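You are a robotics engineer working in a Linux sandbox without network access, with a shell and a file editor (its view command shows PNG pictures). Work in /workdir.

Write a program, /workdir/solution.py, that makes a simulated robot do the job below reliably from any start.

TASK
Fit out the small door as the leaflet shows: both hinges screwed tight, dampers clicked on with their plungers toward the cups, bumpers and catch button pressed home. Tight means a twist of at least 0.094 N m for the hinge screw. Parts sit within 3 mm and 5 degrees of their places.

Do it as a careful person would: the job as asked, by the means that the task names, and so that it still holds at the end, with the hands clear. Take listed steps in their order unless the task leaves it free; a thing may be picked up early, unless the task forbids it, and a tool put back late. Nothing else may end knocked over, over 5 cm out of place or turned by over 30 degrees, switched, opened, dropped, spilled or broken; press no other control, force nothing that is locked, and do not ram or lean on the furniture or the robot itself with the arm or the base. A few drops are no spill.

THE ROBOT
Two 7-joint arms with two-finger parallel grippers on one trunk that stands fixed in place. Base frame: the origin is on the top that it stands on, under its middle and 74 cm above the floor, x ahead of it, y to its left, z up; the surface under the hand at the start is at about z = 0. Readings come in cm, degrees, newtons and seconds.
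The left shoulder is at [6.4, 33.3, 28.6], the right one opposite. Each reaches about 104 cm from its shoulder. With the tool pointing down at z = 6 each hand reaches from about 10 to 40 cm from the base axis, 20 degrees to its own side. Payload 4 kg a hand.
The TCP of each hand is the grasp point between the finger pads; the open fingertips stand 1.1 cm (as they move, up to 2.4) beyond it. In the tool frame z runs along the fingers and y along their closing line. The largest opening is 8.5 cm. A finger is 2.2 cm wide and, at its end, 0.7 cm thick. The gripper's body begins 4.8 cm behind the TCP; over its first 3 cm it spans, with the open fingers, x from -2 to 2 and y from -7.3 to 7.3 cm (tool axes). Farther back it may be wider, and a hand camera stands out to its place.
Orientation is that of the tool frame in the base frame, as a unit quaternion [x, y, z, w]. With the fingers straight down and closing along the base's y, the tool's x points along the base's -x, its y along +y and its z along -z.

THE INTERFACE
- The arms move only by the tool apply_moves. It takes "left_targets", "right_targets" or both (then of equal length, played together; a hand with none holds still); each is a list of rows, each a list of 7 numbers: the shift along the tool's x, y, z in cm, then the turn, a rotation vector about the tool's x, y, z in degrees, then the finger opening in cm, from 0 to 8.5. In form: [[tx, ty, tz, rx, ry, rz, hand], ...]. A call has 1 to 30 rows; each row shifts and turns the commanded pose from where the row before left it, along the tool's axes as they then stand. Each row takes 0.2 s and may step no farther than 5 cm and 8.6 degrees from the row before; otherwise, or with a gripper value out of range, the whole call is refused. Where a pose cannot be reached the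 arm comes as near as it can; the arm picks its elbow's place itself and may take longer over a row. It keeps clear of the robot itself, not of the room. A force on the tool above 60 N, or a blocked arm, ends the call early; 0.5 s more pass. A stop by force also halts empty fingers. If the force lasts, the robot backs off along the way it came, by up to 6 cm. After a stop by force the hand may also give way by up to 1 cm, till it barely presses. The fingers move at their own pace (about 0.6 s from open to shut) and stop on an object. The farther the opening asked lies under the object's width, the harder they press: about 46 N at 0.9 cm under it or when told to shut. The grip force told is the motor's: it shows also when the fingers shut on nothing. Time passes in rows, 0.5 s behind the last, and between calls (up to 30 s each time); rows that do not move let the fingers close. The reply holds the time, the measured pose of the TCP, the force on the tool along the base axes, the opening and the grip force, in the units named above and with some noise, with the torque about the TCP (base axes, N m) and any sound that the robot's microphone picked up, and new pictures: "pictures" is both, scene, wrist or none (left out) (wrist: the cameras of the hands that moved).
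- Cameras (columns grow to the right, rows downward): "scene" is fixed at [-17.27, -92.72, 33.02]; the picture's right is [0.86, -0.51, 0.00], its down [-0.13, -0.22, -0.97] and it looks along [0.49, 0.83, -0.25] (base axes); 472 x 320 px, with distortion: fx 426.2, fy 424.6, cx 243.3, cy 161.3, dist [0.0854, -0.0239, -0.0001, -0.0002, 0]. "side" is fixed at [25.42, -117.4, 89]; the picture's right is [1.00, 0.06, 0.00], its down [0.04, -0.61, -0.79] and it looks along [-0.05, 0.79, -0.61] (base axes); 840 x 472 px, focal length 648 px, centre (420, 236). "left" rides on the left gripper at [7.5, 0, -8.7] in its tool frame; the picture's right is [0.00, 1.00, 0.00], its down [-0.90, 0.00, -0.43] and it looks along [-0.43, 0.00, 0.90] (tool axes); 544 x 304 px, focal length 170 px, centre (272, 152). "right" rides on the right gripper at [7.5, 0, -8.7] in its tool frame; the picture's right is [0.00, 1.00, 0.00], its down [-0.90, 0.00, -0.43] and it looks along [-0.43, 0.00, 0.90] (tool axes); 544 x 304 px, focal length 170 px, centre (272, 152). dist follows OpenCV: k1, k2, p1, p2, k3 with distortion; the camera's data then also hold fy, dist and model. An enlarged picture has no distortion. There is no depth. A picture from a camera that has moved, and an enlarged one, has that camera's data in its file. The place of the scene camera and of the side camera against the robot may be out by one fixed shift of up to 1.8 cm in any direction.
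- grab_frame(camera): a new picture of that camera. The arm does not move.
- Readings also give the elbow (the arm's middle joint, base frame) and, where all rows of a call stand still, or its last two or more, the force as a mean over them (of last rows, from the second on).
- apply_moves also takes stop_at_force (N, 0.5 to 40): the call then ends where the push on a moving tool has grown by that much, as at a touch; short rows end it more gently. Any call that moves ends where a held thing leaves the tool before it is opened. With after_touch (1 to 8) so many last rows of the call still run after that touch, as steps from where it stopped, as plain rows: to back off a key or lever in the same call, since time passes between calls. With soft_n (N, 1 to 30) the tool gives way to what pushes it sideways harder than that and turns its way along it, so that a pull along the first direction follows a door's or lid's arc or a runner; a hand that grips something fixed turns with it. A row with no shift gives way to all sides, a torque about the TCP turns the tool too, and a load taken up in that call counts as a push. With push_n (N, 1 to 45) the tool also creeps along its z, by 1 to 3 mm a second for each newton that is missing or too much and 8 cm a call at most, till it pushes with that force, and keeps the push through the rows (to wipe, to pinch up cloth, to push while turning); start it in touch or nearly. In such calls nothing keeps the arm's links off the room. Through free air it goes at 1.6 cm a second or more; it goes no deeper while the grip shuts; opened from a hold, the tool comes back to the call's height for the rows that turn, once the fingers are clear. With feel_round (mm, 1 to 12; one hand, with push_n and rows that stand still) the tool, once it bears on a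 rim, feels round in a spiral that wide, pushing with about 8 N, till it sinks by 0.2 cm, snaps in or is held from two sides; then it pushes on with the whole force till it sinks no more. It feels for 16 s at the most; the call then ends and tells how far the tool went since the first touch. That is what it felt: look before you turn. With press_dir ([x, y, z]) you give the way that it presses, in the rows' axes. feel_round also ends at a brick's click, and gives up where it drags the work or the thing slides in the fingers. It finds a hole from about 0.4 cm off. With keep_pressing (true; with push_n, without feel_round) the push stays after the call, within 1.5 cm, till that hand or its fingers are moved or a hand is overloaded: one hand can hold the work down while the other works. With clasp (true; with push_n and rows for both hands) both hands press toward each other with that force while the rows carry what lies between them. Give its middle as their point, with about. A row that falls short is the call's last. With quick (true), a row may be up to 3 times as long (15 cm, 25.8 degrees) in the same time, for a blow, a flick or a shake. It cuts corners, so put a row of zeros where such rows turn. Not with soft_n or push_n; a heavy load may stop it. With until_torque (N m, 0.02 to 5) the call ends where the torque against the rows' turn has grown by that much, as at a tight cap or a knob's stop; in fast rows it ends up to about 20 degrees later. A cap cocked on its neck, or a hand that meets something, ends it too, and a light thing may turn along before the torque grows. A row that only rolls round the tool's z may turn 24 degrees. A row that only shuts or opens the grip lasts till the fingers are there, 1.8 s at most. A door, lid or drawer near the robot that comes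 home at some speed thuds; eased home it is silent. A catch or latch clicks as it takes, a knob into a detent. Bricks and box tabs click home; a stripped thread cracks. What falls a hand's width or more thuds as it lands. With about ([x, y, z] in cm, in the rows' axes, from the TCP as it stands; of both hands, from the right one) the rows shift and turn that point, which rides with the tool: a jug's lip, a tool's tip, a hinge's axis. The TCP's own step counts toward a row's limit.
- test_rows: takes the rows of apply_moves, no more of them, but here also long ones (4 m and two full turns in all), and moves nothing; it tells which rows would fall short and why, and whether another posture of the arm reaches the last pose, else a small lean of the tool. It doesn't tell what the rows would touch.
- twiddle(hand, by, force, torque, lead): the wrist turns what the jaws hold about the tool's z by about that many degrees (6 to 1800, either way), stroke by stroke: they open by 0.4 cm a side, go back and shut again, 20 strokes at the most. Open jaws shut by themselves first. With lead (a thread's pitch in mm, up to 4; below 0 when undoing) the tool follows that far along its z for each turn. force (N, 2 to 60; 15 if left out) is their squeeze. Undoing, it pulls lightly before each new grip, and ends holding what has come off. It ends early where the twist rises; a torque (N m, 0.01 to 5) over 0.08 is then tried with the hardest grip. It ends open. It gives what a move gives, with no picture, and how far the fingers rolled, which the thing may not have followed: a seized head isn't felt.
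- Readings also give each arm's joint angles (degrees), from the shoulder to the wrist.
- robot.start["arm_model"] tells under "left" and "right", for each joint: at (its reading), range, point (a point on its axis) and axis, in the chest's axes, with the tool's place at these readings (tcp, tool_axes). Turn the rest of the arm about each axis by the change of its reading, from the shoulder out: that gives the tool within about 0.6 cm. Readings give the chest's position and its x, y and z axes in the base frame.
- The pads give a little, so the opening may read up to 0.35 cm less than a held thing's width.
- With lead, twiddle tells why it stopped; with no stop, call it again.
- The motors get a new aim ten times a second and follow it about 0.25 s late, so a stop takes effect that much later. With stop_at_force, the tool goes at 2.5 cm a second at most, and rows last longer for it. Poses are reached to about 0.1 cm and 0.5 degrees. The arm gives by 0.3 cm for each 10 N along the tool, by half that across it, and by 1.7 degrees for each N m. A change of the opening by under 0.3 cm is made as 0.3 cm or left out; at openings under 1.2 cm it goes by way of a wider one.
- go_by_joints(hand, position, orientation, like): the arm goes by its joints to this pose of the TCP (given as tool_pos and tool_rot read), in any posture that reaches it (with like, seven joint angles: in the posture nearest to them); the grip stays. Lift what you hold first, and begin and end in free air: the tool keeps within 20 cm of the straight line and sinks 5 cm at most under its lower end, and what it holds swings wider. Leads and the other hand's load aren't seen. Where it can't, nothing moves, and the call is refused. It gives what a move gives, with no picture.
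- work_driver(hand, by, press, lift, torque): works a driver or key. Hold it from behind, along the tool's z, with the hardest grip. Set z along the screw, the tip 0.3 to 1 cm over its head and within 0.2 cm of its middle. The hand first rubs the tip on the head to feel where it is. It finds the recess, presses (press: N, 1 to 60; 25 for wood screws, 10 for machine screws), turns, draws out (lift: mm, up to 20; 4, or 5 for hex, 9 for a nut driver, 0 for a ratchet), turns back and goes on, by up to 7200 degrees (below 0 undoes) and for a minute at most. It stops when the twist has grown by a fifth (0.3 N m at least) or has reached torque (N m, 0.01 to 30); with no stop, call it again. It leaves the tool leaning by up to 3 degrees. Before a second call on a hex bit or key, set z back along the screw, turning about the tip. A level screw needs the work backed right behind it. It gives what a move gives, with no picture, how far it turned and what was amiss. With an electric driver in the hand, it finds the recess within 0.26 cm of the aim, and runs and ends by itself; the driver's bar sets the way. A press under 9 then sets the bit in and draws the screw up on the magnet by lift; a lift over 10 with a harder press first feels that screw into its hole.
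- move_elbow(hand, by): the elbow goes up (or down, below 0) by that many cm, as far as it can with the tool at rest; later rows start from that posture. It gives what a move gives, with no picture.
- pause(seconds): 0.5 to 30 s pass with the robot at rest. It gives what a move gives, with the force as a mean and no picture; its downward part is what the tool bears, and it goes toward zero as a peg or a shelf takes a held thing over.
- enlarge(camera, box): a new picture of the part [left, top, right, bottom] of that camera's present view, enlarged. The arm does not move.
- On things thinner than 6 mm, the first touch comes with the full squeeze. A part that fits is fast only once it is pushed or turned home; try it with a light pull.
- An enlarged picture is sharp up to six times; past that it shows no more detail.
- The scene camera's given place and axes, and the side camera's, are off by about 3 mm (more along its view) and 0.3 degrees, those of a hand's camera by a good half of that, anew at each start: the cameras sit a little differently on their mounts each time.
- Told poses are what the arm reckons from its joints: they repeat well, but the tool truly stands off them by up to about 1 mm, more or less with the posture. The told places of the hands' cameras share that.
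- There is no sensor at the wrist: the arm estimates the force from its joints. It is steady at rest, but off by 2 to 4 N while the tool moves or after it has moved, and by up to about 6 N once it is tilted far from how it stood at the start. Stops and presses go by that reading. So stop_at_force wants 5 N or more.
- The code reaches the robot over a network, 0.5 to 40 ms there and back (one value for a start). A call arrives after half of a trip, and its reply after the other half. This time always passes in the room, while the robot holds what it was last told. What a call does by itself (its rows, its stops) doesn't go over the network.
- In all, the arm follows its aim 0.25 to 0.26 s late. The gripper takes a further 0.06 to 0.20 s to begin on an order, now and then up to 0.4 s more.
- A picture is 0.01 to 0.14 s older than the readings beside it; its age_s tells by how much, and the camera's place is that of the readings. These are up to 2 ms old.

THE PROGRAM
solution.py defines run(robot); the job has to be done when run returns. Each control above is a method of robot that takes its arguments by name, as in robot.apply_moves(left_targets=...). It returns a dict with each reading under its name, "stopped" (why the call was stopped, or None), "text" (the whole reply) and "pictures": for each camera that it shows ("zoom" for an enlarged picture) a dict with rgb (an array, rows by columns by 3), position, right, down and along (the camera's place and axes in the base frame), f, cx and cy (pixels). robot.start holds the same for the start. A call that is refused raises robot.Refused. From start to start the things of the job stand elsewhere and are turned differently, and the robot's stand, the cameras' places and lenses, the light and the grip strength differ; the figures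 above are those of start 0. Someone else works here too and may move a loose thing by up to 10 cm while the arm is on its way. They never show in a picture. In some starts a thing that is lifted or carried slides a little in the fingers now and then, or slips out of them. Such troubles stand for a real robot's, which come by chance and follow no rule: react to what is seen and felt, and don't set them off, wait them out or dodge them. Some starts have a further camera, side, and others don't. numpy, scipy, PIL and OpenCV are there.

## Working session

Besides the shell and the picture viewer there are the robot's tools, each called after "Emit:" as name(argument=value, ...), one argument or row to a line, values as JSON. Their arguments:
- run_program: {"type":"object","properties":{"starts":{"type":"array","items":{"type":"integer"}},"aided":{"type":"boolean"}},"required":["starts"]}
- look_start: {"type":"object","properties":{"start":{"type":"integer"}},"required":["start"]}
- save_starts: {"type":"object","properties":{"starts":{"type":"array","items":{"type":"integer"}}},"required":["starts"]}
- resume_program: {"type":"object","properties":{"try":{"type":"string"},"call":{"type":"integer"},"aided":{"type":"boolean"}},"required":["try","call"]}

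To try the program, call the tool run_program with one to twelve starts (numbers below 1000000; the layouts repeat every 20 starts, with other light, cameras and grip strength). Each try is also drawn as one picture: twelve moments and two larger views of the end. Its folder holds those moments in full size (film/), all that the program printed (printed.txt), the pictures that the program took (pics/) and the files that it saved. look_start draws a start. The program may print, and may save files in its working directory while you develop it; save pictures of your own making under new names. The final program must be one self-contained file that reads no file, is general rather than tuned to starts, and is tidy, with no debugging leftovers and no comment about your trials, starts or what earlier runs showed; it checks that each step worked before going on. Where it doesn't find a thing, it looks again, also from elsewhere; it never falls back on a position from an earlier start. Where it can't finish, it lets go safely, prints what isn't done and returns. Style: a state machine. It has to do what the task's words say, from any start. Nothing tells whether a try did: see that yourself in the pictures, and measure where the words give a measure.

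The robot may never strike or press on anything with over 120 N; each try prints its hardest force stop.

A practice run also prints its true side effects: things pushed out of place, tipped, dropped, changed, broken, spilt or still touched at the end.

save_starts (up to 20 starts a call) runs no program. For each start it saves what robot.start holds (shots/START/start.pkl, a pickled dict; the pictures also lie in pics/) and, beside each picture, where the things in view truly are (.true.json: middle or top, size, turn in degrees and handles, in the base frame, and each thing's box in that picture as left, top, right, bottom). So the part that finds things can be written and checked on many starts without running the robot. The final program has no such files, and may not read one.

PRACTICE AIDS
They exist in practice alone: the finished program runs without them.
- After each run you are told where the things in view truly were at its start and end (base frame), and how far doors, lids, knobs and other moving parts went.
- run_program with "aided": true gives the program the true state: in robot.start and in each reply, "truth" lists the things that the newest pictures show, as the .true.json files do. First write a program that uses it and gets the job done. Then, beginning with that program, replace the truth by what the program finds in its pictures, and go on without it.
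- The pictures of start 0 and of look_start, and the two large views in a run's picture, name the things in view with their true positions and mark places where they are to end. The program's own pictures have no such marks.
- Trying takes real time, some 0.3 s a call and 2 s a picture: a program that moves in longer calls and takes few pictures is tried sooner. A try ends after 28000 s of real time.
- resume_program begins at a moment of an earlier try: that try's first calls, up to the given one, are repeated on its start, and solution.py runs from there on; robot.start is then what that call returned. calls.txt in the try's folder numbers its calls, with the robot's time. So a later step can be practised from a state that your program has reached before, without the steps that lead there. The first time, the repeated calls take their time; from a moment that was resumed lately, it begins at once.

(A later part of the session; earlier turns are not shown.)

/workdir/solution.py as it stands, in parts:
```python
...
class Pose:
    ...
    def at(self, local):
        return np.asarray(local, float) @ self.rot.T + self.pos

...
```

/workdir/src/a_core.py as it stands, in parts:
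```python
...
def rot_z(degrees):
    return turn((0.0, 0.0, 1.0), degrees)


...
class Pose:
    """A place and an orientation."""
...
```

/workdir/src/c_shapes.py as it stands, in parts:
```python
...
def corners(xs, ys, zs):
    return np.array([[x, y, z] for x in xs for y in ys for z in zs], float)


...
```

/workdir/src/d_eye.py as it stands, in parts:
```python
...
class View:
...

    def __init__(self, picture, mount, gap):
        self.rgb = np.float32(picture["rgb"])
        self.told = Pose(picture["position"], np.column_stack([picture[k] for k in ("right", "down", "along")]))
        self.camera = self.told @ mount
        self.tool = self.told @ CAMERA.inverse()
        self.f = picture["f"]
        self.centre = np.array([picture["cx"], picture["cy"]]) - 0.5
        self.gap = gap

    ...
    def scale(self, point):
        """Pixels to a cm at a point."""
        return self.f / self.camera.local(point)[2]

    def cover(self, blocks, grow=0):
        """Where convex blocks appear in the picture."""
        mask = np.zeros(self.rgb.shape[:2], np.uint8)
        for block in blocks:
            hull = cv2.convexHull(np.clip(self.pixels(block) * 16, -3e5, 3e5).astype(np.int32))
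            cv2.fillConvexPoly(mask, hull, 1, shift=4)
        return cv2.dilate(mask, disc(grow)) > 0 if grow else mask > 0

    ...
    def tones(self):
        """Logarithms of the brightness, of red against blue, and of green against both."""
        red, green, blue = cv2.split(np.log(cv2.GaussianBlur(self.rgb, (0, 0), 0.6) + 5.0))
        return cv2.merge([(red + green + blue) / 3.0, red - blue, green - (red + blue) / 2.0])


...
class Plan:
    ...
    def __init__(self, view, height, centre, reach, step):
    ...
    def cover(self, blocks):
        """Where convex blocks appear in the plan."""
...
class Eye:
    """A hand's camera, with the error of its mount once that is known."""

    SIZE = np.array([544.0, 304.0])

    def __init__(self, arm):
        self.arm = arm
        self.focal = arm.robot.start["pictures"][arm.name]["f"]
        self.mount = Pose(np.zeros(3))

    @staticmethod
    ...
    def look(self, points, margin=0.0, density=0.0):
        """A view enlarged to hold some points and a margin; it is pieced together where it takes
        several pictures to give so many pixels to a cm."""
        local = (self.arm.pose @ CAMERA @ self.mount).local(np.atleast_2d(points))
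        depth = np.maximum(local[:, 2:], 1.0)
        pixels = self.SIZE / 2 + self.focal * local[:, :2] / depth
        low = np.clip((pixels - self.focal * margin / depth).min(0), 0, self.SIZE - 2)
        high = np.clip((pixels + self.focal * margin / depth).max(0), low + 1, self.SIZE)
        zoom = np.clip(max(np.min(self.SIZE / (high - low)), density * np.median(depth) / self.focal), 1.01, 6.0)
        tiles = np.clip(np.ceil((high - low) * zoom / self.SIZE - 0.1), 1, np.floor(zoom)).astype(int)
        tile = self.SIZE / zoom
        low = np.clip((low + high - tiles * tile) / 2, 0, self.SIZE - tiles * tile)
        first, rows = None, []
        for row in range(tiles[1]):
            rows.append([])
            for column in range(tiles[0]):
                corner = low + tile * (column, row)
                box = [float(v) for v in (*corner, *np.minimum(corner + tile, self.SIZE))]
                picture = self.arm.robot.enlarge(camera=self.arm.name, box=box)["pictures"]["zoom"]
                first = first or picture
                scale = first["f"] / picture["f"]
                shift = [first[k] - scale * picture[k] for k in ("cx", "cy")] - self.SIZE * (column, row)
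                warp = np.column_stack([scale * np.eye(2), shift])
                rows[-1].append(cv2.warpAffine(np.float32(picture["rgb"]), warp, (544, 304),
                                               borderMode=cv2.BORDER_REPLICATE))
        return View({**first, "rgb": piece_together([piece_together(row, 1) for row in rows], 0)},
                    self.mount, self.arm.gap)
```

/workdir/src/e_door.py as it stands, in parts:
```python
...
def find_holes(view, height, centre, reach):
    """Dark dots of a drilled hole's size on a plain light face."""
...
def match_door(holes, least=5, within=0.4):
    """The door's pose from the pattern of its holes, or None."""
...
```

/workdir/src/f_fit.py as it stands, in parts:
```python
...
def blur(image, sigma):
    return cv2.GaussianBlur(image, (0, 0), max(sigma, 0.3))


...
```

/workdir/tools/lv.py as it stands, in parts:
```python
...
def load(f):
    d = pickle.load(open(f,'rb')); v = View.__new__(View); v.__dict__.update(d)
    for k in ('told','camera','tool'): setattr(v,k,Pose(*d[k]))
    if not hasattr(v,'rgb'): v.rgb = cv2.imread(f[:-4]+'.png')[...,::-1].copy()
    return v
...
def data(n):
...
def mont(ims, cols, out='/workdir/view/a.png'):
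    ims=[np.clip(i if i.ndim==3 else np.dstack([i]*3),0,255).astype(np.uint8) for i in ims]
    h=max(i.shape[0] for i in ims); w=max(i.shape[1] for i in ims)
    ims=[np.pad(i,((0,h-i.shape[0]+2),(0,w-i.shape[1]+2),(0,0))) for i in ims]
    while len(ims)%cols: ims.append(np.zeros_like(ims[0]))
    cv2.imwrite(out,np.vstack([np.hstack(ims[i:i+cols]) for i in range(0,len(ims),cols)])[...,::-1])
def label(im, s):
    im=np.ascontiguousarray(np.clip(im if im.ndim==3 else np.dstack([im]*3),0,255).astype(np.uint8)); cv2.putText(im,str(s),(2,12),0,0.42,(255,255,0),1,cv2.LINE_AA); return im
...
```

```bash
cd /workdir; cat src/e_door.py src/f_fit.py tools/lv.py tools/dbg.py
```

```text
# ----------------------------------------------------------------------------- the door

def grey(rgb):
    return np.asarray(rgb, np.float32).mean(2)


def find_holes(view, height, centre, reach):
    """Dark dots of a drilled hole's size on a plain light face."""
    plan = Plan(view, height, centre, reach, np.clip(0.7 / view.scale(np.r_[centre[:2], height]), 0.02, 0.06))
    light = grey(plan.rgb)
    radius = HOLE_RADIUS / plan.step
    ratio = light / np.maximum(cv2.morphologyEx(light, cv2.MORPH_CLOSE, disc(1.7 * radius)), 1.0)
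    count, _, stats, centres = cv2.connectedComponentsWithStats(((ratio < 0.68) & plan.seen).astype(np.uint8))
    holes, half = [], int(2.2 * radius) + 1
    rows, columns = np.mgrid[-half:half + 1, -half:half + 1]
    for (_, _, width, tall, area), (column, row) in zip(stats[1:], centres[1:]):
        c, r = int(round(column)), int(round(row))
        window = np.s_[max(r - half, 0):r + half + 1, max(c - half, 0):c + half + 1]
        if not 0.45 < area / (np.pi * radius ** 2) < 1.7 or max(width, tall) > 3.2 * radius \
                or ratio[window].shape != rows.shape or not plan.seen[window].all():
            continue
        away = np.hypot(columns + c - column, rows + r - row) / radius
        if np.percentile(ratio[window][(away > 1.6) & (away < 2.2)], 10) < 0.85:
            continue
        weight = np.clip((0.88 - ratio[window]) / 0.35, 0, 1) * (away < 1.6)
        holes.append(plan.point(c + (weight * columns).sum() / weight.sum(), r + (weight * rows).sum() / weight.sum()))
    return np.array(holes).reshape(-1, 3)


def fit_flat(model, seen):
    """The level pose that lays model points onto seen ones."""
    a, b = model - model.mean(0), seen - seen.mean(0)
    rot = rot_z(np.degrees(np.arctan2(np.sum(a[:, 0] * b[:, 1] - a[:, 1] * b[:, 0]), np.sum(a[:, :2] * b[:, :2]))))
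    return Pose(seen.mean(0) - rot @ model.mean(0), rot)


def pair_up(expected, seen, within):
    """Indices of expected points and of the seen ones that lie near them."""
    if len(seen) == 0:
        return np.zeros(0, int), np.zeros(0, int)
    apart = np.linalg.norm(expected[:, None, :2] - seen[None, :, :2], axis=2)
    found = np.nonzero(apart.min(1) < within)[0]
    return found, apart.argmin(1)[found]


def match_door(holes, least=5, within=0.4):
    """The door's pose from the pattern of its holes, or None."""
    best, best_score = None, least - 1.0
    spans = np.linalg.norm(holes[:, None] - holes[None], axis=2)
    for i in range(len(DOOR_HOLES)):
        for j in range(i):
            span = np.linalg.norm(DOOR_HOLES[i] - DOOR_HOLES[j])
            for pair in np.argwhere(np.abs(spans - span) < within) if span > 10 else ():
                guess = fit_flat(DOOR_HOLES[[i, j]], holes[pair])
                ours, theirs = pair_up(guess.at(DOOR_HOLES), holes, within)
                if len(ours) >= least and np.ptp(DOOR_HOLES[ours, 1]) > 1:
                    door = fit_flat(DOOR_HOLES[ours], holes[theirs])
                    score = len(ours) - np.linalg.norm(door.at(DOOR_HOLES[ours]) - holes[theirs], axis=1).mean()
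                    if score > best_score:
                        best, best_score = door, score
    return best


def calibrate(views, door):
    """A camera's mount and the door's pose, from views of the door's holes out of several tool poses."""
    sights = []
    for view in views:
        holes = find_holes(view, door.pos[2], door.pos, 19.0)
        ours, theirs = pair_up(door.at(DOOR_HOLES), holes, 0.9)
        if len(ours):
            sights.append((view, DOOR_HOLES[ours], view.pixels(holes[theirs])))
    if len(sights) < 3:
        raise Failed("too few views of the door's holes")

    def unpack(x):
        return Pose(x[:3], from_vector(x[3:6])), Pose(door.pos + x[6:9], rot_z(door.yaw + x[9]))

    def misses(x):
        mount, placed = unpack(x)
        out = [x[:3] / 0.2, x[3:6] / 0.25, x[8:9] / 0.15]
        for view, model, pixels in sights:
            view.camera = view.told @ mount
            out.append((view.on_plane(pixels, placed.pos[2]) - placed.at(model))[:, :2].ravel() / 0.015)
        return np.concatenate(out)

    fit = least_squares(misses, np.zeros(10), loss="soft_l1", f_scale=2.0)
    return (*unpack(fit.x), 0.015 * np.sqrt(np.mean(fit.fun[7:] ** 2)))


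# ----------------------------------------------------------------------------- fitting shapes to pictures

def ramp(values, low, high):
    """-1 at low and beyond, 1 at high and beyond."""
    return np.clip((2.0 * values - low - high) / (high - low), -1.0, 1.0).astype(np.float32)


def blur(image, sigma):
    return cv2.GaussianBlur(image, (0, 0), max(sigma, 0.3))


def match(plan, evidence, solid, poses, band=0.0):
    """Slides a shape's outline over a plan of evidence (1: thing, -1: no thing, 0: unknown), for
    each of some poses. Gives (evidence inside less that in a band round it, in cm2, pose), best first."""
    found = []
    for pose in poses:
        inside = np.float32(plan.cover(Body(solid, pose).blocks))
        pattern = 2.0 * inside - cv2.dilate(inside, disc(band / plan.step)) if band else inside
        left, top, width, tall = cv2.boundingRect(np.uint8(pattern != 0))
        if width:
            scores = cv2.filter2D(evidence, -1, pattern[top:top + tall, left:left + width],
                                  borderType=cv2.BORDER_CONSTANT)
            _, score, _, (column, row) = cv2.minMaxLoc(scores)
            shift = plan.step * np.array([column - width // 2 - left, row - tall // 2 - top, 0.0])
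            found.append((score * plan.step ** 2, pose.shifted(shift)))
    return sorted(found, key=lambda entry: -entry[0])


class Sight:
    """A view for a fit: what is evidence of the thing in it, and which bodies may hide the thing."""

    def __init__(self, view, evidence=None, hiders=(), edge_weight=1.0):
        self.view, self.hiders, self.edge_weight = view, [view.fingers, *hiders], edge_weight
        self.layers = np.dstack([view.tones[..., :2], view.tones[..., 0] * 0.0 if evidence is None else evidence])

    def probe(self, solid, pose, reach, pitch):
        """The shape's visible edge points, the directions across them, and how much the
        picture looks like an edge when each is shifted across, by pitch after pitch up to reach."""
        view, eye = self.view, self.view.camera.pos
        points, tangents, across, side = solid.edges(pose.local(eye))
        world, outward = pose.at(points), across @ pose.rot.T
        pixels = view.pixels(world)
        seen = np.all((pixels > 2) & (pixels < np.array(view.rgb.shape[1::-1]) - 3), axis=1)
        for body in self.hiders:
            for offset in (-0.05, 0.05):
                seen &= ~body.hides(eye, world + offset * outward)
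        shifts = pitch * np.arange(-int(reach / pitch) - 1, int(reach / pitch) + 2)
        if not seen.any():
            return points[seen], outward[seen], np.zeros((0, len(shifts)), np.float32)
        world, outward, pixels = world[seen], outward[seen], pixels[seen]
        normal = (view.pixels(world + 0.01 * outward) - pixels) / 0.01
        along = (view.pixels(world + 0.01 * tangents[seen] @ pose.rot.T) - pixels) / 0.01
        lines = pixels[:, None] + normal[:, None] * shifts[:, None]
        profiles = sum(cv2.remap(self.layers, np.float32(lines + s * solid.step * along[:, None]), None,
                                 cv2.INTER_LINEAR, borderMode=cv2.BORDER_REPLICATE) for s in (-0.4, -0.13, 0.13, 0.4)) / 4
        sigma = max(0.9 / view.scale(world[0]), 0.018) / pitch
        slopes = 2.5 * sigma * ndimage.gaussian_filter1d(profiles[..., :2], sigma, axis=1, order=1)
        strength = slopes[..., 0] ** 2 + slopes[..., 1] ** 2
        peak = ndimage.maximum_filter1d(strength, 2 * int(2.5 * sigma) + 1, axis=1)
        edge = (strength / (peak + 1e-9)) ** 2 * strength / (strength + 0.1 ** 2)
        wide = max(sigma, 0.05 / pitch, 0.2 * reach / pitch)
        step = -1.25 * wide * ndimage.gaussian_filter1d(profiles[..., 2], wide, axis=1, order=1)
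        return points[seen], outward, self.edge_weight * edge + side[seen, None] * step


def fit(solid, place, spread, sights, pull=0.0):
    """The pose place(x) at which a shape's edges lie best on those in the pictures, and how well they do.
    Each x is sought within its spread round 0, to which it is drawn by pull."""
    spread, chance = np.array(spread, float), np.random.default_rng(0)
    x, score = np.zeros(len(spread)), 0.0
    for share in (1.0, 0.35, 0.12):
        pose = place(x)
        moved = [place(x + 0.01 * share * spread * one) for one in np.eye(len(x))]
        sweep = np.sqrt(sum(np.max(np.sum((m.at(solid.corners) - pose.at(solid.corners)) ** 2, 1)) for m in moved)) / 0.01
        pitch = max(0.7 / max(sight.view.scale(pose.pos) for sight in sights), 0.012, sweep / 70)
        reach = sweep + 8 * pitch
        points, outward, table = (np.vstack(column) for column in
                                  zip(*(sight.probe(solid, pose, reach, pitch) for sight in sights)))
        if len(points) < 8:
            return pose, 0.0
        gains = np.array([np.sum((m.at(points) - pose.at(points)) * outward, 1) for m in moved]) / (0.01 * pitch)
        middle, rows = table.shape[1] // 2, table.shape[1] * np.arange(len(points))
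        best, width = np.zeros(len(x)), np.full(len(x), 0.55)
        for count in (150 * len(x), 200, 150, 100):
            smooth = ndimage.gaussian_filter1d(table, max(0.5, 0.12 * np.median(np.abs(gains.T) @ width)), axis=1).ravel()
            trials = np.clip(best + width * chance.standard_normal((count, len(x))), -1.0, 1.0)
            trials[0] = best
            where = np.clip(trials @ gains + middle, 0, 2 * middle - 1.001)
            index, part = where.astype(int) + rows, where % 1.0
            scores = np.mean(smooth[index] * (1 - part) + smooth[index + 1] * part, axis=1)
            order = np.argsort(pull * np.sum((x / spread + share * trials) ** 2, 1) - scores)
            best, width, score = trials[order[:3]].mean(0), 0.3 * width + 0.5 * trials[order[:12]].std(0), scores[order[0]]
        x = x + share * spread * best
    return place(x), float(score)


def slide(pose):
    """Poses shifted by x[0], x[1] and turned by x[2] on the level."""
    return lambda x: pose.nudged((x[0], x[1], 0.0), (0.0, 0.0, x[2]))
import pickle, numpy as np, cv2, glob, sys
exec(''.join(open(f).read() for f in sorted(glob.glob('/workdir/src/[a-g]_*.py'))))
np.set_printoptions(precision=2, suppress=True, linewidth=160)
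def load(f):
    d = pickle.load(open(f,'rb')); v = View.__new__(View); v.__dict__.update(d)
    for k in ('told','camera','tool'): setattr(v,k,Pose(*d[k]))
    if not hasattr(v,'rgb'): v.rgb = cv2.imread(f[:-4]+'.png')[...,::-1].copy()
    return v
def tri(*obs):
    A=np.zeros((3,3)); b=np.zeros(3)
    for v,p in obs:
        r=unit(v.rays(np.array(p,float))); M=np.eye(3)-np.outer(r,r); A+=M; b+=M@v.camera.pos
    return np.linalg.solve(A,b)
def data(n):
    d = glob.glob(f'/workdir/runs/01[5-7]_start{n+20}')[0]; o = pickle.load(open(d+'/out.pkl','rb'))
    T = o['truth']
    sys.path.insert(0,'/workdir/tools'); import os; os.chdir('/workdir'); from truth import things
    for t in things(n):
        if not any(x['name']==t['name'] and np.linalg.norm(np.array(x['centre'])-t['centre'])<0.5 for x in T): T.append(t)
    def view(name):
        v = load(f'{d}/{name}.pkl'); arm = 'right' if name[0]=='R' or name[:2]=='cR' else 'left'
        if arm in o: v.camera = v.told @ Pose(*o[arm][:2])
        v.rgb = v.rgb.astype(np.float32)
        return v
    return o, (lambda name: [t for t in T if t['name'].startswith(name) and 'size' in t]), view
def mont(ims, cols, out='/workdir/view/a.png'):
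    ims=[np.clip(i if i.ndim==3 else np.dstack([i]*3),0,255).astype(np.uint8) for i in ims]
    h=max(i.shape[0] for i in ims); w=max(i.shape[1] for i in ims)
    ims=[np.pad(i,((0,h-i.shape[0]+2),(0,w-i.shape[1]+2),(0,0))) for i in ims]
    while len(ims)%cols: ims.append(np.zeros_like(ims[0]))
    cv2.imwrite(out,np.vstack([np.hstack(ims[i:i+cols]) for i in range(0,len(ims),cols)])[...,::-1])
def label(im, s):
    im=np.ascontiguousarray(np.clip(im if im.ndim==3 else np.dstack([im]*3),0,255).astype(np.uint8)); cv2.putText(im,str(s),(2,12),0,0.42,(255,255,0),1,cv2.LINE_AA); return im
def draw(view, bodies, around=None, size=None, scale=3, base=None):
    im = np.clip(view.rgb if base is None else np.dstack([base*100+128]*3),0,255)
    if around is None: lo=np.zeros(2,int); hi=np.array(im.shape[1::-1])
    else:
        c=view.pixels(np.array(around,float)); r=size*view.scale(np.array(around,float)); lo=np.round(c-r).astype(int); hi=np.round(c+r).astype(int)
        scale = scale/(hi[0]-lo[0]) if scale>20 else scale
    M=np.array([[scale,0,-lo[0]*scale],[0,scale,-lo[1]*scale]],float)
    out=cv2.warpAffine(im,M,tuple(np.round((hi-lo)*scale).astype(int)),flags=cv2.INTER_CUBIC).clip(0,255).astype(np.uint8)
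    for b,col in zip(bodies,[(0,255,0),(255,0,0),(0,200,255),(255,0,255)]*9):
        p=b.solid.edges(b.pose.local(view.camera.pos))[0]
        for q in (view.pixels(b.pose.at(p))-lo)*scale: cv2.circle(out,tuple(np.round(np.clip(q,-9999,9999)*8).astype(int)),5,col,-1,cv2.LINE_AA,3)
    return out
def hinge_truth(t):
    rot = rot_z(t['yaw']-90) @ rot_y(t['tilt'])
    return Pose(np.array(t['centre']) - rot @ [3.45,0,0.12], rot)


import pickle, time
np.set_printoptions(precision=2, suppress=True, linewidth=160)
def save(name, pic):
    cv2.imwrite(name+'.png', pic['rgb'][..., ::-1]); pickle.dump(pic, open(name+'.pkl', 'wb'))
def fixed_zoom(robot, cam, P, k, name):
    pic = robot.start['pictures'].get(cam) or robot.grab_frame(camera=cam)['pictures'][cam]
    H, W = pic['rgb'].shape[:2]
    d = np.asarray(P, float) - pic['position']; z = d @ pic['along']
    u, v = pic['cx'] + pic['f']*(d @ pic['right'])/z, pic['cy'] + pic['f']*(d @ pic['down'])/z
    w, h = W/k, H/k
    l = float(np.clip(u-w/2, 0, W-w)); t = float(np.clip(v-h/2, 0, H-h))
    save(name, robot.enlarge(camera=cam, box=[l, t, l+w, t+h])['pictures']['zoom'])
def go(A, *goals, **kw):
    poses = A.route(goals, 12, 22) if kw.get('quick') else A.route(goals)
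    if not A.fly(poses, **kw):
        d, a = A.off(goals[-1]); print('  !', A.name, A.reply['stopped'], round(d,2), round(a,1), A.joints)
def truth(reply, name):
    t = reply.get('truth'); 
    if isinstance(t, dict): t = t.get('things', [x for v in t.values() if isinstance(v, dict) for x in v.get('things', [])])
    return [x for x in t if x['name'].startswith(name)]
def keep(name, view):
    cv2.imwrite(name+'.png', np.clip(view.rgb[..., ::-1]+0.5,0,255).astype(np.uint8)); pickle.dump({k: v for k, v in view.__dict__.items() if k in ('f','centre','gap')} | dict(told=(view.told.pos, view.told.rot), camera=(view.camera.pos, view.camera.rot), tool=(view.tool.pos, view.tool.rot)), open(name+'.pkl', 'wb'))
def say(A, tag):
    r = A.reply; extra = [l for l in r['text'].split('\n') if not any(l.startswith(k) for k in ('t:', 'chest', 'left_', 'right_', 'left joints', 'right joints', 'truth'))]
    print(tag, f"t={r['t']}", A.pose.pos, 'F', A.force, 'gap', A.gap, [e[:110] for e in extra] or '')
def calib(A, E, door, tag):
    views = []
    base = heading(door.pos - A.kin.shoulder)
    for k, (dy, pitch) in enumerate([(50, 0), (135, -25), (225, 0), (310, -10), (180, 25)]):
        go(A, E.station(door.pos, 29, aim(base + dy, pitch), 18)); A.rest()
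        views.append(E.look(door.at(DOOR_HOLES), 1.0)); keep(f'{tag}{k}', views[-1])
    E.mount, d, rms = calibrate(views, door)
    print(tag, 'mount', E.mount.pos.round(3).tolist(), to_vector(E.mount.rot).round(3).tolist(), 'door', d.pos.round(3).tolist(), round(d.yaw, 3), 'rms', round(rms, 4))
    return d
def hinge_truth(t):
    rot = rot_z(t['yaw']-90) @ rot_y(t['tilt'])
    return Pose(np.array(t['centre']) - rot @ [3.45,0,0.12], rot)
def near_truth(reply, name, P):
    return min(truth(reply, name), key=lambda t: np.linalg.norm(np.array(t['centre'])-P))
def tsay(robot, name):
    r = robot.grab_frame(camera='side')
    print('   truth', [(t['centre'], t['yaw'], t['tilt']) for t in truth(r, name) if 'yaw' in t])
def setup17(robot):
    st = pickle.load(open('/workdir/shots/17/start.pkl','rb'))
    for k in ('arm_model','chest position','chest axes'): robot.start.setdefault(k, st[k])
    for c in ('left','right'): robot.start['pictures'].setdefault(c, st['pictures'][c])
    L, R = Arm(robot, 'left'), Arm(robot, 'right'); EL, ER = Eye(L), Eye(R)
    EL.mount = Pose([-0.112, -0.107, -0.29], from_vector([-0.072, -0.115, 0.196]))
    ER.mount = Pose([0.039, 0.166, -0.014], from_vector([0.208, -0.021, -0.147]))
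    return L, R, EL, ER, Pose([31.296, -9.464, 1.848], rot_z(-93.379)), Pose([31.315, -9.551, 1.825], rot_z(-93.094))
def local_door(E, door, pts, name=None):
    E.arm.rest(); v = E.look(door.at(pts), 1.5)
    if name: keep(name, v)
    h = find_holes(v, door.pos[2], door.at(pts).mean(0), 6.0)
    a, b = pair_up(door.at(pts), h, 0.6)
    print('   holes off', (h[b]-door.at(pts)[a])[:, :2].round(3).tolist())
    return door.shifted((h[b]-door.at(pts)[a]).mean(0)) if len(a) else door

def lean_for(A, p, want=27.0):
    h = heading(A.kin.shoulder - np.asarray(p))
    for pitch in range(0, 60, 2):
        P = Pose(p, aim(h, pitch))
        if np.linalg.norm(P.pos - A.kin.wrist_length*P.rot[:,2] - A.kin.shoulder) > want: return h, pitch

def steps(A, Q, dzs, limit):
    for dz in dzs:
        A.line(Q.raised(dz), stride=0.1); snd = [l for l in A.reply['text'].split('\n') if l.startswith('heard')]
        print('   ', round(dz,2), A.pose.pos-Q.pos, A.force, snd or '')
        if A.force[2] > limit or snd: break
```

```bash
cd /workdir; cat tools/truth.py; cat > /tmp/a.py <<'E'
exec(open('/workdir/tools/lv.py').read())
o,T,view=data(11)
print(o.keys()); 
for t in o['truth']: print({k:v for k,v in t.items() if k not in('box','boxes')})
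mont([label(cv2.resize(view(k).rgb,(640,358),interpolation=cv2.INTER_AREA),k+str(view(k).rgb.shape)) for k in ('R1','R2','R3','R4','L1','L2')],2)
E
python3 /tmp/a.py | cut -c1-220; cat tools/e10.py
```

```text
import json,glob,pickle,sys
def things(n):
    out=[]
    for c in ['scene','side','left','right']:
        try: t=json.load(open(f'shots/{n}/pics/000_{c}.true.json'))
        except Exception: continue
        for x in t['things']:
            if not any(o['name']==x['name'] and o['centre']==x['centre'] for o in out): out.append(x)
    return out
if __name__=='__main__':
  for n in range(20):
    s=pickle.load(open(f'shots/{n}/start.pkl','rb'))
    print('---',n,list(s['pictures']),s['left_tool_pos'],s['right_tool_pos'])
    d={}
    for x in things(n):
        if 'size' in x: d.setdefault(x['name'],[]).append(f"{x['centre']} y{x['yaw']:.0f} t{x['tilt']}"+(f" {x['size']}" if 'door' in x['name'] else ''))
        elif 'way' in x['name']: d['bar']=[x['now']]
    for k,v in d.items(): print('  ',k[:14],*v,sep=' | ')
dict_keys(['truth', 'focal', 'left', 'right'])
{'name': 'small door', 'centre': [29.8, 0.5, 1.0], 'size': [30.0, 22.6, 1.9], 'yaw': -83.0, 'tilt': 0, 'foot_top_z': [0.0, 1.9]}
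{'name': 'soft-close hinge', 'centre': [31.7, 33.7, 2.4], 'size': [6.3, 8.9, 3.0], 'yaw': -85.0, 'tilt': 3, 'foot_top_z': [0.6, 4.1]}
{'name': 'soft-close hinge', 'centre': [32.4, 25.3, 2.4], 'size': [6.3, 8.9, 3.0], 'yaw': -85.0, 'tilt': 3, 'foot_top_z': [0.6, 4.1]}
{'name': 'clip-on damper', 'centre': [21.7, 32.8, 3.7], 'size': [2.2, 4.4, 2.0], 'yaw': -85.0, 'tilt': 0, 'foot_top_z': [2.7, 4.7]}
{'name': 'clip-on damper', 'centre': [22.5, 24.4, 3.7], 'size': [2.2, 4.4, 2.0], 'yaw': -85.0, 'tilt': 0, 'foot_top_z': [2.7, 4.7]}
{'name': 'hinge screw', 'centre': [18.5, -21.5, 2.3], 'size': [0.9, 0.9, 1.8], 'yaw': -90.0, 'tilt': 0, 'foot_top_z': [1.4, 3.2]}
{'name': 'hinge screw', 'centre': [17.8, -40.7, 0.3], 'size': [0.9, 0.9, 1.8], 'yaw': -153.0, 'tilt': 80, 'foot_top_z': [-0.4, 1.1]}
{'name': 'hinge screw', 'centre': [11.4, -40.7, 0.3], 'size': [0.9, 0.9, 1.8], 'yaw': -147.0, 'tilt': 80, 'foot_top_z': [-0.4, 1.1]}
{'name': 'hinge screw', 'centre': [14.0, -24.7, 0.3], 'size': [0.9, 0.9, 1.8], 'yaw': 112.0, 'tilt': 80, 'foot_top_z': [-0.4, 1.1]}
{'name': 'push-in bumper', 'centre': [27.4, -18.4, 0.6], 'size': [1.2, 1.2, 1.6], 'yaw': 30.0, 'tilt': 90, 'foot_top_z': [0.0, 1.2]}
{'name': 'push-in bumper', 'centre': [20.5, -37.2, 0.6], 'size': [1.2, 1.2, 1.6], 'yaw': 157.0, 'tilt': 90, 'foot_top_z': [0.0, 1.2]}
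{'name': 'catch button', 'centre': [29.8, -23.4, 0.8], 'size': [1.8, 1.8, 1.5], 'yaw': -174.0, 'tilt': 180, 'foot_top_z': [0.0, 1.5]}
{'name': 'cross screwdriver', 'centre': [34.7, -31.9, 10.1], 'size': [3.2, 2.8, 19.0], 'yaw': -88.0, 'tilt': 1, 'foot_top_z': [0.6, 19.6]}
{'name': 'electric cross screwdriver', 'centre': [34.2, -23.4, 15.9], 'size': [4.2, 4.2, 13.4], 'yaw': -88.0, 'tilt': 1, 'foot_top_z': [9.2, 22.6]}
{'name': 'way bar (green end pushed in: it drives in; red: o', 'centre': [33.8, -23.4, 10.8], 'moves': 'slides', 'axis': [-1.0, -0.04, -0.01], 'now': 0.5, 'shut_open': [-0.5, 0.5]}
{'name': 'hinge board', 'centre': [28.4, 29.2, 1.7], 'size': [17.0, 22.0, 3.4], 'yaw': -85.0, 'tilt': 0, 'foot_top_z': [0.0, 3.4]}
{'name': 'door leaflet', 'centre': [55.1, -1.9, 13.3], 'size': [42.0, 19.3, 26.5], 'yaw': -90.0, 'tilt': 0, 'foot_top_z': [0.0, 26.5]}
{'name': 'electric cross screwdriver shaft', 'centre': [34.3, -23.3, 5.5], 'moves': 'turns', 'axis': [-0.01, -0.01, 1.0], 'pivot': [34.4, -23.3, 0.6], 'now': 0.0, 'shut_open': [0.0, 360.0]}
{'name': 'tool block', 'centre': [34.5, -27.5, 3.5], 'size': [19.0, 7.0, 7.0], 'yaw': -88.0, 'tilt': 0, 'foot_top_z': [0.0, 7.0]}

def run(robot):
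    L, R = Arm(robot, 'left'), Arm(robot, 'right'); EL, ER = Eye(L), Eye(R)
    T = []
    def note():
        for c in robot.start['pictures']:
            for t in robot.grab_frame(camera=c).get('truth', []):
                if not any(o['name']==t['name'] and o.get('centre')==t.get('centre') for o in T): T.append(t)
    def up(A, z=32): return Pose(np.r_[A.goal.pos[:2], max(z, A.goal.pos[2])], A.goal.rot)
    def zone(x0,x1,y0,y1): return corners((x0,x1),(y0,y1),(1,))
    go(R, up(R), Pose([27,-44,30], aim(180)), quick=True)
    go(L, up(L), Pose([29,28,30], aim(180)), quick=True)
    R.rest(); keep('R2', ER.look(zone(6,46,-58,-22), 0, 17)); keep('L2', EL.look(zone(14,50,8,46), 0, 17))
    note()
    go(R, Pose([22,-40,30], aim(-90)), quick=True); R.rest(); keep('R3', ER.look(zone(6,46,-56,-20), 0, 17))
    go(R, Pose([27,-22,30], aim(180)), quick=True); R.rest(); keep('R1', ER.look(zone(6,46,-42,-6), 0, 17))
    go(R, Pose([27,-48,32], aim(180)), quick=True)
    go(L, Pose([32,-2,36], aim(-90,-8)), quick=True); L.rest(); keep('L1', EL.look(zone(6,64,-28,24), 0, 10))
    note()
    d = [t for t in T if t['name']=='small door'][0]; door = Pose([*d['centre'][:2], 1.9], rot_z(d['yaw']))
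    out = dict(truth=T, focal=(EL.focal, ER.focal))
    for A, E, tag in ((L, EL, 'cL'), (R, ER, 'cR')):
        views = []; base = heading(door.pos - A.kin.shoulder)
        for k, (dy, pitch) in enumerate([(60, 0), (140, -25), (220, 20), (300, -10)]):
            P = E.station(door.pos, 38, aim(base + dy, pitch), 16)
            go(A, P, quick=True); A.rest(); views.append(E.look(door.at(DOOR_HOLES), 1.0, 13)); keep(f'{tag}{k}', views[-1])
        try:
            E.mount, dd, rms = calibrate(views, door); out[A.name] = (E.mount.pos, E.mount.rot, dd.pos, dd.yaw, rms)
        except Failed as e: print(e)
        if A is L:
            go(L, Pose([30,25,30], aim(180)), quick=True)
            for k, t in enumerate(t for t in T if t['name'].startswith('soft')):
                h = hinge_truth(t); P = Pose(h.at([3.6,0,2.73])+[0,0,9], aim(h.yaw)); L.opening = 3.5
                go(L, P.raised(6), P, quick=True); L.rest(); keep(f'h{k}', EL.look(h.at([[-1,0,0],[8,0,1],[0,3,0],[0,-3,0]]), 1.5))
            go(L, L.goal.raised(8), Pose([27,40,32], aim(180)), quick=True)
    go(R, Pose([34,-30,30], aim(180)), quick=True); R.rest(); keep('R4', ER.look(corners((32,48),(-48,-18),(0,22)), 0, 0))
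    pickle.dump(out, open('out.pkl','wb'))
```

View /workdir/view/a.png

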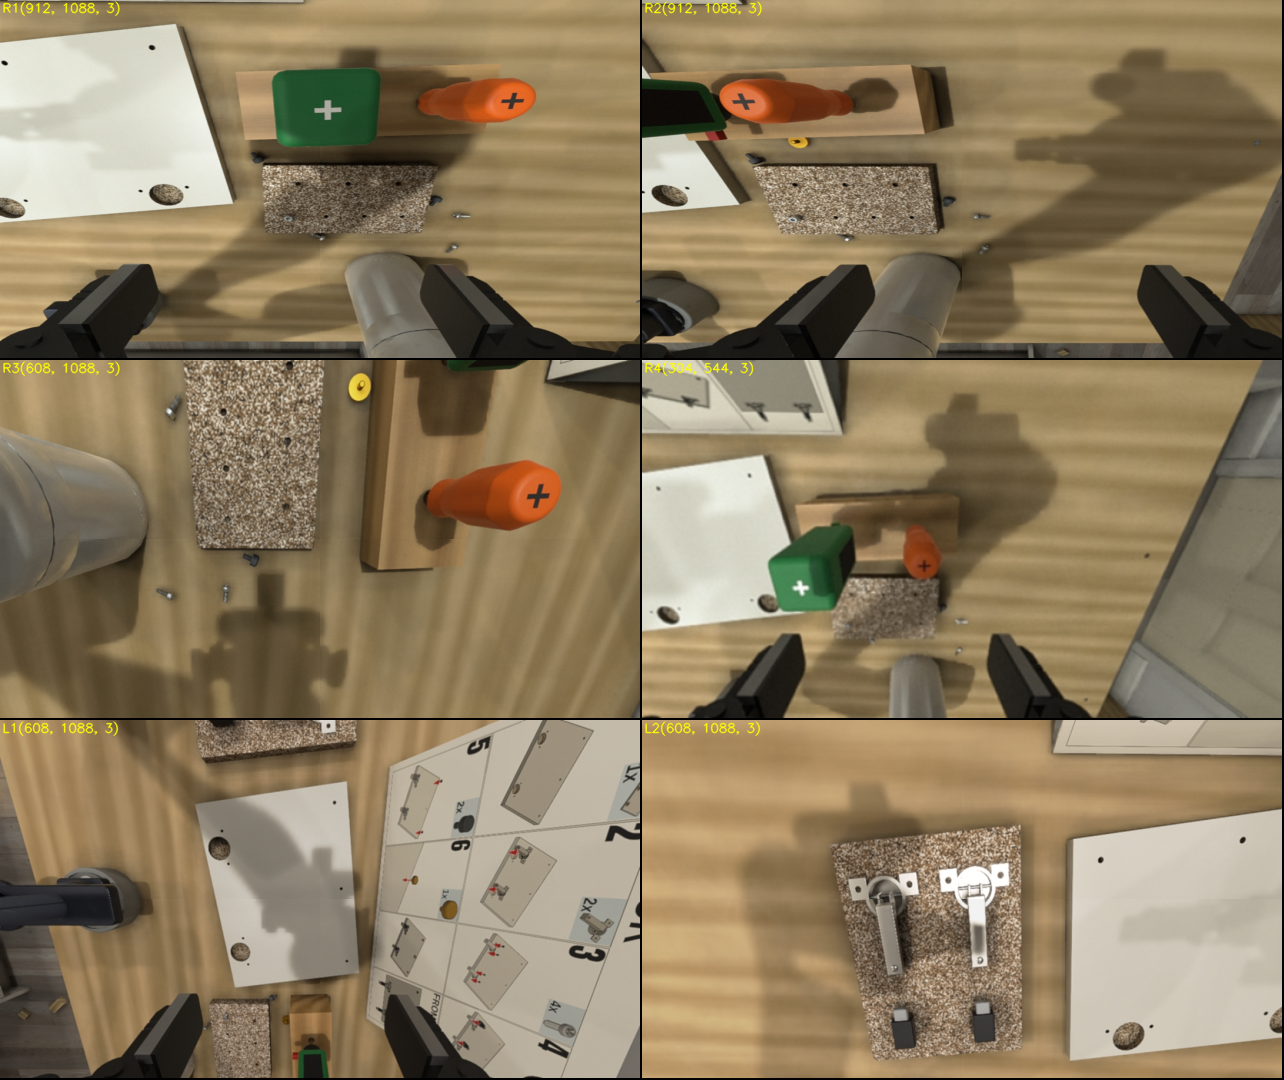

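```bash
cd /workdir; cat > /tmp/a.py <<'E'
exec(open('/workdir/tools/lv.py').read())
for n in range(20):
    o,T,view=data(n)
    f=lambda t: f"({t['centre'][0]:.0f},{t['centre'][1]:.0f}{'' if t['centre'][2]<1.2 else ',z%.1f'%t['centre'][2]}{'' if t['tilt']<5 else ' t%d'%t['tilt']})"
    g=lambda t: f"({t['centre'][0]:.0f},{t['centre'][1]:.0f} y{t['yaw']:.0f})"
    print(n,'D',*map(g,T('small door')),'HB',*map(g,T('hinge board')),'SB',*map(g,T('screw board')),'B',*map(g,T('tool block')),'L',*map(g,T('door leaf')),'E',*map(g,T('electric')))
    print('    s',*map(f,T('hinge screw')),'b',*map(f,T('push-in')),'c',*map(f,T('catch')))
E
python3 /tmp/a.py
```

```text
0 D (31,-7 y90) HB SB (26,-38 y-90) B L E (43,-38 y-104)
    s (24,-32,z2.3) (21,-51 t80) (16,-41 t80) (17,-45 t80) b (28,-47 t90) (27,-28 t90) c (29,-42,z2.3)
1 D (31,-3 y-89) HB (31,23 y-92) SB (26,-32 y-90) B (43,-36 y-72) L (61,-2 y-89) E (42,-32 y-72)
    s (21,-44 t80) (16,-34 t80) (18,-44 t80) (18,-30 t80) b (29,-23 t90) (33,-24 t90) c (37,-31 t52)
2 D (28,-1 y-96) HB (39,31 y-88) SB (26,-28 y-90) B (43,-30 y-85) L E (43,-26 y-85)
    s (18,-27 t80) (23,-43 t80) (24,-38 t80) (19,-30 t80) b (33,-29 t90) (29,-28,z2.3) c (29,-32,z2.3)
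3 D (27,-1 y-92) HB (32,29 y-106) SB (26,-28 y-90) B L E (43,-27 y-80)
    s (16,-22 t80) (18,-26 t80) (17,-34 t80) (20,-37 t80) b (33,-24 t90) (29,-28,z2.3) c (29,-32,z2.3)
4 D (26,6 y-174) HB (27,32 y-86) SB B L (56,6 y-86) E (35,-20 y-93)
    s (12,-19 t80) (20,-36 t80) (14,-34 t80) (19,-33 t80) b (28,-21 t90) (14,-15 t90) c (30,-30 t180)
5 D (36,-2 y-90) HB (31,31 y-107) SB (26,-28 y-90) B L (63,-1 y-90) E (45,-24 y-104)
    s (17,-34 t80) (21,-38 t80) (22,-42 t80) (19,-25 t80) b (32,-26 t90) (20,-19 t90) c (28,-39 t180)
6 D (26,-1 y-12) HB (32,28 y-79) SB B (42,-31 y-104) L E (43,-27 y-104)
    s (18,-22 t80) (26,-39 t80) (18,-24 t80) (18,-42 t80) b (29,-22,z2.3) (32,-32 t90) c (29,-16 t180)
7 D (38,1 y-93) HB (34,30 y-89) SB (26,-28 y-90) B L (62,-1 y-91) E (42,-23 y-101)
    s (22,-39 t80) (17,-30 t80) (26,-38 t80) (16,-24 t80) b (28,-37 t90) (24,-18 t90) c (29,-32,z2.3)
8 D (29,1 y12) HB (35,28 y-82) SB (26,-28 y-90) B L E (42,-20 y-90)
    s (20,-39 t80) (20,-26 t80) (17,-26 t80) (17,-40 t80) b (28,-18 t90) (28,-37 t90) c (29,-32,z2.3)
9 D (36,1 y-82) HB (38,30 y-77) SB (26,-28 y-90) B L E (41,-24 y-77)
    s (18,-30 t80) (24,-41 t80) (18,-34 t80) (19,-42 t80) b (20,-21 t90) (29,-28,z2.3) c (32,-24 t52)
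10 D (29,1 y178) HB (26,36 y-105) SB B L (57,5 y-90) E (38,-22 y-105)
    s (12,-23 t80) (17,-35 t80) (15,-37 t79) (12,-16 t80) b (27,-25 t90) (24,-22,z2.3) c (22,-35 t180)
11 D (30,0 y-83) HB (28,29 y-85) SB B (34,-28 y-88) L (55,-2 y-90) E (34,-23 y-88)
    s (18,-22,z2.3) (18,-41 t80) (11,-41 t80) (14,-25 t80) b (27,-18 t90) (20,-37 t90) c (30,-23 t180)
12 D (30,-3 y173) HB (34,27 y-85) SB B (43,-30 y-104) L (61,0 y-92) E (44,-26 y-104)
    s (22,-40 t80) (18,-36 t80) (24,-30,z2.3) (18,-30 t79) b (29,-22,z2.3) (37,-36 t67) c (29,-32,z2.3)
13 D (33,6 y-93) HB (28,32 y-89) SB B L (57,8 y-90) E (37,-22 y-99)
    s (18,-16,z2.3) (18,-20,z2.3) (19,-36 t80) (13,-28 t80) b (24,-18,z2.3) (24,-22,z2.3) c (16,-13 t52)
14 D (31,-2 y1) HB (32,22 y-86) SB (26,-32 y-90) B (40,-31 y-97) L (61,-2 y-86) E (40,-27 y-97)
    s (17,-44 t80) (24,-46 t80) (18,-28 t80) (20,-35 t80) b (29,-23 t90) (32,-28 t180) c (32,-41 t52)
15 D (20,6 y92) HB (27,34 y-93) SB B (35,-22 y-97) L (56,0 y-85) E (35,-18 y-97)
    s (11,-24 t80) (13,-27 t80) (11,-20 t80) (18,-29,z2.3) b (19,-13 t90) (24,-23,z2.3) c (30,-24 t180)
16 D (33,1 y-90) HB (38,29 y-80) SB (26,-28 y-90) B L E (45,-24 y-106)
    s (20,-37 t80) (19,-23 t80) (19,-41 t80) (16,-39 t80) b (29,-22,z2.3) (29,-28,z2.3) c (17,-21 t180)
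17 D (31,-10 y-93) HB (32,22 y-101) SB (26,-39 y-91) B (43,-40 y-86) L E (43,-36 y-86)
    s (17,-34 t80) (23,-41,z2.3) (24,-52 t80) (23,-37,z2.3) b (28,-39,z2.3) (27,-30 t90) c (28,-44,z2.3)
18 D (32,-11 y-153) HB SB B (40,-40 y-81) L (62,-2 y-89) E (40,-36 y-81)
    s (16,-46 t80) (17,-38 t80) (19,-34 t80) (20,-48 t80) b (29,-32,z2.3) (33,-38 t90) c (31,-49 t180)
19 D (30,-13 y-167) HB SB B (40,-39 y-85) L (61,-4 y-89) E (39,-35 y-85)
    s (16,-46 t80) (16,-36 t80) (20,-40 t80) (23,-50 t80) b (29,-32,z2.3) (30,-47 t90) c (35,-41 t180)
```

```bash
cd /workdir; cat > /tmp/a.py <<'E'
exec(open('/workdir/tools/lv.py').read())
import time
def P(t,z,dy=0): return Pose([*t['centre'][:2],z],rot_z(t['yaw']+dy))
for n in range(20):
    o,T,view=data(n)
    d=P(T('small door')[0],1.9); out=[]
    for name in ('L1','cR0','L2'):
        v=view(name)
        def med(mask): return np.median(v.tones[mask&v.unhidden],0)
        m=v.cover([d.at(corners((-13,13),(-5,8),(0,)))]); w=med(m)
        tab=v.cover([corners((10,45),(-55,50),(0,))])&(v.tones[...,1]>w[1]+0.4)
        t0=time.time(); h=find_holes(v,1.9,[30,0],30); dd=match_door(h); dt=time.time()-t0
        out.append(f"{name} white {w} wood {med(tab)-w} "+(f"{len(h)} {np.linalg.norm((dd.pos-d.pos)[:2]):.2f}" if dd else f'{len(h)} none'))
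    print(n,*out[:2],f'{dt:.2f}',sep=' | ')
E
python3 /tmp/a.py
```

```text
0 | L1 white [5.06 0.16 0.03] wood [-0.36  0.44  0.06] 12 0.09 | cR0 white [4.7  0.19 0.02] wood [-0.04  0.43  0.07] 9 0.13 | 0.17
1 | L1 white [5.07 0.15 0.  ] wood [-0.28  0.42  0.07] 11 0.05 | cR0 white [5.04 0.04 0.02] wood [-0.24  0.42  0.07] 8 0.03 | 0.15
2 | L1 white [ 4.8   0.22 -0.01] wood [-0.29  0.43  0.07] 7 0.09 | cR0 white [4.87 0.2  0.  ] wood [-0.23  0.43  0.07] 7 0.06 | 0.15
3 | L1 white [4.97 0.1  0.  ] wood [-0.07  0.43  0.06] 8 0.18 | cR0 white [ 5.04  0.12 -0.01] wood [-0.13  0.44  0.06] 9 0.08 | 0.14
4 | L1 white [5.34 0.04 0.02] wood [-0.7   0.45  0.07] 10 0.16 | cR0 white [5.07 0.11 0.01] wood [-0.29  0.41  0.07] 8 0.05 | 0.13
5 | L1 white [5.04 0.18 0.02] wood [-0.23  0.43  0.07] 10 0.13 | cR0 white [ 4.86 -0.02  0.05] wood [-0.15  0.43  0.06] 10 0.08 | 0.13
6 | L1 white [ 4.87  0.2  -0.  ] wood [-0.28  0.43  0.07] 11 0.08 | cR0 white [4.81 0.19 0.01] wood [-0.15  0.43  0.07] 9 0.10 | 0.14
7 | L1 white [5.15 0.15 0.01] wood [-0.63  0.44  0.07] 9 0.20 | cR0 white [4.84 0.02 0.03] wood [-0.31  0.42  0.06] 9 0.04 | 0.14
8 | L1 white [5.34 0.1  0.01] wood [-0.54  0.45  0.06] 11 0.07 | cR0 white [4.88 0.06 0.01] wood [-0.28  0.42  0.07] 6 0.09 | 0.14
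9 | L1 white [5.16 0.05 0.01] wood [-0.41  0.43  0.06] 9 0.10 | cR0 white [ 4.76  0.19 -0.01] wood [-0.24  0.42  0.07] 7 0.05 | 0.14
10 | L1 white [5.02 0.16 0.04] wood [-0.32  0.44  0.07] 15 0.01 | cR0 white [4.72 0.23 0.02] wood [-0.2   0.43  0.07] 7 0.21 | 0.14
11 | L1 white [4.9  0.15 0.02] wood [-0.28  0.43  0.07] 10 0.15 | cR0 white [4.93 0.1  0.04] wood [-0.2   0.42  0.06] 9 0.03 | 0.14
12 | L1 white [4.89 0.15 0.03] wood [-0.25  0.43  0.07] 10 0.15 | cR0 white [4.84 0.13 0.03] wood [-0.19  0.43  0.07] 8 0.04 | 0.14
13 | L1 white [ 5.4   0.13 -0.  ] wood [-0.58  0.47  0.06] 12 0.07 | cR0 white [4.88 0.18 0.  ] wood [-0.23  0.43  0.06] 10 0.07 | 0.14
14 | L1 white [5.03 0.07 0.03] wood [-0.27  0.43  0.07] 11 0.15 | cR0 white [4.99 0.14 0.03] wood [-0.47  0.43  0.07] 5 0.05 | 0.13
15 | L1 white [5.32 0.04 0.03] wood [-0.65  0.45  0.07] 13 0.07 | cR0 white [4.91 0.02 0.05] wood [-0.22  0.43  0.07] 7 0.04 | 0.14
16 | L1 white [5.15 0.07 0.01] wood [-0.41  0.43  0.06] 7 0.05 | cR0 white [4.95 0.14 0.  ] wood [-0.21  0.42  0.06] 9 0.10 | 0.15
17 | L1 white [5.16 0.14 0.02] wood [-0.27  0.44  0.06] 13 0.31 | cR0 white [4.92 0.15 0.04] wood [-0.03  0.43  0.06] 10 0.12 | 0.15
18 | L1 white [5.22 0.16 0.01] wood [-0.52  0.45  0.06] 11 0.14 | cR0 white [5.09 0.14 0.03] wood [-0.27  0.42  0.06] 9 0.07 | 0.15
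19 | L1 white [5.34 0.02 0.  ] wood [-0.73  0.43  0.06] 12 0.17 | cR0 white [4.9  0.04 0.  ] wood [-0.6   0.44  0.07] 6 0.05 | 0.16
numpy/_core/fromnumeric.py:3860: RuntimeWarning: Mean of empty slice.
  return _methods._mean(a, axis=axis, dtype=dtype,
numpy/_core/_methods.py:136: RuntimeWarning: invalid value encountered in divide
  ret = um.true_divide(
```

```bash
cd /workdir; python3 - <<'E'
import re
s=open('src/d_eye.py').read()
s=s.replace('''    def __init__(self, picture, mount, gap):
        self.rgb = np.float32(picture["rgb"])''','''    def __init__(self, picture, mount, white, gap):
        self.rgb, self.white = np.float32(picture["rgb"]), white''')
s=s.replace('''        return cv2.merge([(red + green + blue) / 3.0, red - blue, green - (red + blue) / 2.0])''','''        return cv2.merge([(red + green + blue) / 3.0, red - blue - self.white[0],
                          green - (red + blue) / 2.0 - self.white[1]])''')
s=s.replace('''"""A hand's camera, with the error of its mount once that is known."""''','''"""A hand's camera, with the error of its mount and its colour cast once they are known."""''')
s=s.replace('''        self.mount = Pose(np.zeros(3))
''','''        self.mount, self.white = Pose(np.zeros(3)), np.zeros(2)
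''')
s=s.replace("self.mount, self.arm.gap)","self.mount, self.white, self.arm.gap)")
open('src/d_eye.py','w').write(s)
s=open('tools/lv.py').read()
s=s.replace("v.__dict__.update(d)","v.white=np.zeros(2); v.__dict__.update(d)")
s=s.replace('''    def view(name):''','''    whites={}
    def white(arm):
        if arm not in whites:
            v=load(f'{d}/c{arm[0].upper()}0.pkl'); v.rgb=v.rgb.astype(np.float32); dd=Pose(o[arm][2],rot_z(o[arm][3]))
            whites[arm]=np.median(v.tones[v.cover([dd.at(corners((-13,13),(-5,8),(0,)))])&v.unhidden],0)[1:]
        return whites[arm]
    def view(name):''')
s=s.replace("        v.rgb = v.rgb.astype(np.float32)\n","        v.rgb = v.rgb.astype(np.float32); v.white=white(arm)\n")
s+='''def P(t,z,dy=0): return Pose([*t['centre'][:2],z],rot_z(t['yaw']+dy))
'''
open('tools/lv.py','w').write(s)
E
cat > /tmp/a.py <<'E'
exec(open('/workdir/tools/lv.py').read())
def speckle(view, scale):
    light=view.tones[...,0]
    rough=np.abs(blur(light,0.04*scale)-blur(light,0.16*scale))
    return cv2.medianBlur(np.uint8(np.clip(rough*1000,0,255)), 2*int(0.35*scale)+1)/np.float32(1000)
ims=[]
for n in range(20):
    o,T,view=data(n); out=[]
    for name,b in (('L2','hinge board'),('R1','screw board')):
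        v=view(name); 
        if not T(b): continue
        B=P(T(b)[0],2.2); sc=v.scale(B.pos); s=speckle(v,sc)
        m=v.cover([B.at(corners((-7,7),(-4,4),(0,)))])&v.unhidden
        tab=v.cover([corners((10,45),(-55,50),(0,))])&(v.tones[...,1]>0.38)&~v.cover([B.at(corners((-12,12),(-12,12),(0,)))])
        out.append(f"{name} sc {sc:.0f} board {np.percentile(s[m],[10,50,90])*100} wood {np.percentile(s[tab],[50,90,99])*100} warm {np.median(v.tones[m],0)[1:]}")
        if n in (1,5,10) and name=='L2': ims+=[cv2.resize(x,(540,304),interpolation=cv2.INTER_AREA) for x in (v.rgb,s*2000,v.tones[...,1]*200+64)]
    print(n,*out,sep=' | ')
mont(ims,3)
E
python3 /tmp/a.py
```

```text
Traceback (most recent call last):
  File "/tmp/a.py", line 10, in <module>
    v=view(name);
  File "<string>", line 29, in view
  File "<string>", line 24, in white
  File "<string>", line 513, in tones
cv2.error: OpenCV(4.12.0) /io/opencv/modules/core/src/merge.dispatch.cpp:130: error: (-215:Assertion failed) mv[i].size == mv[0].size && mv[i].depth() == depth in function 'merge'
```

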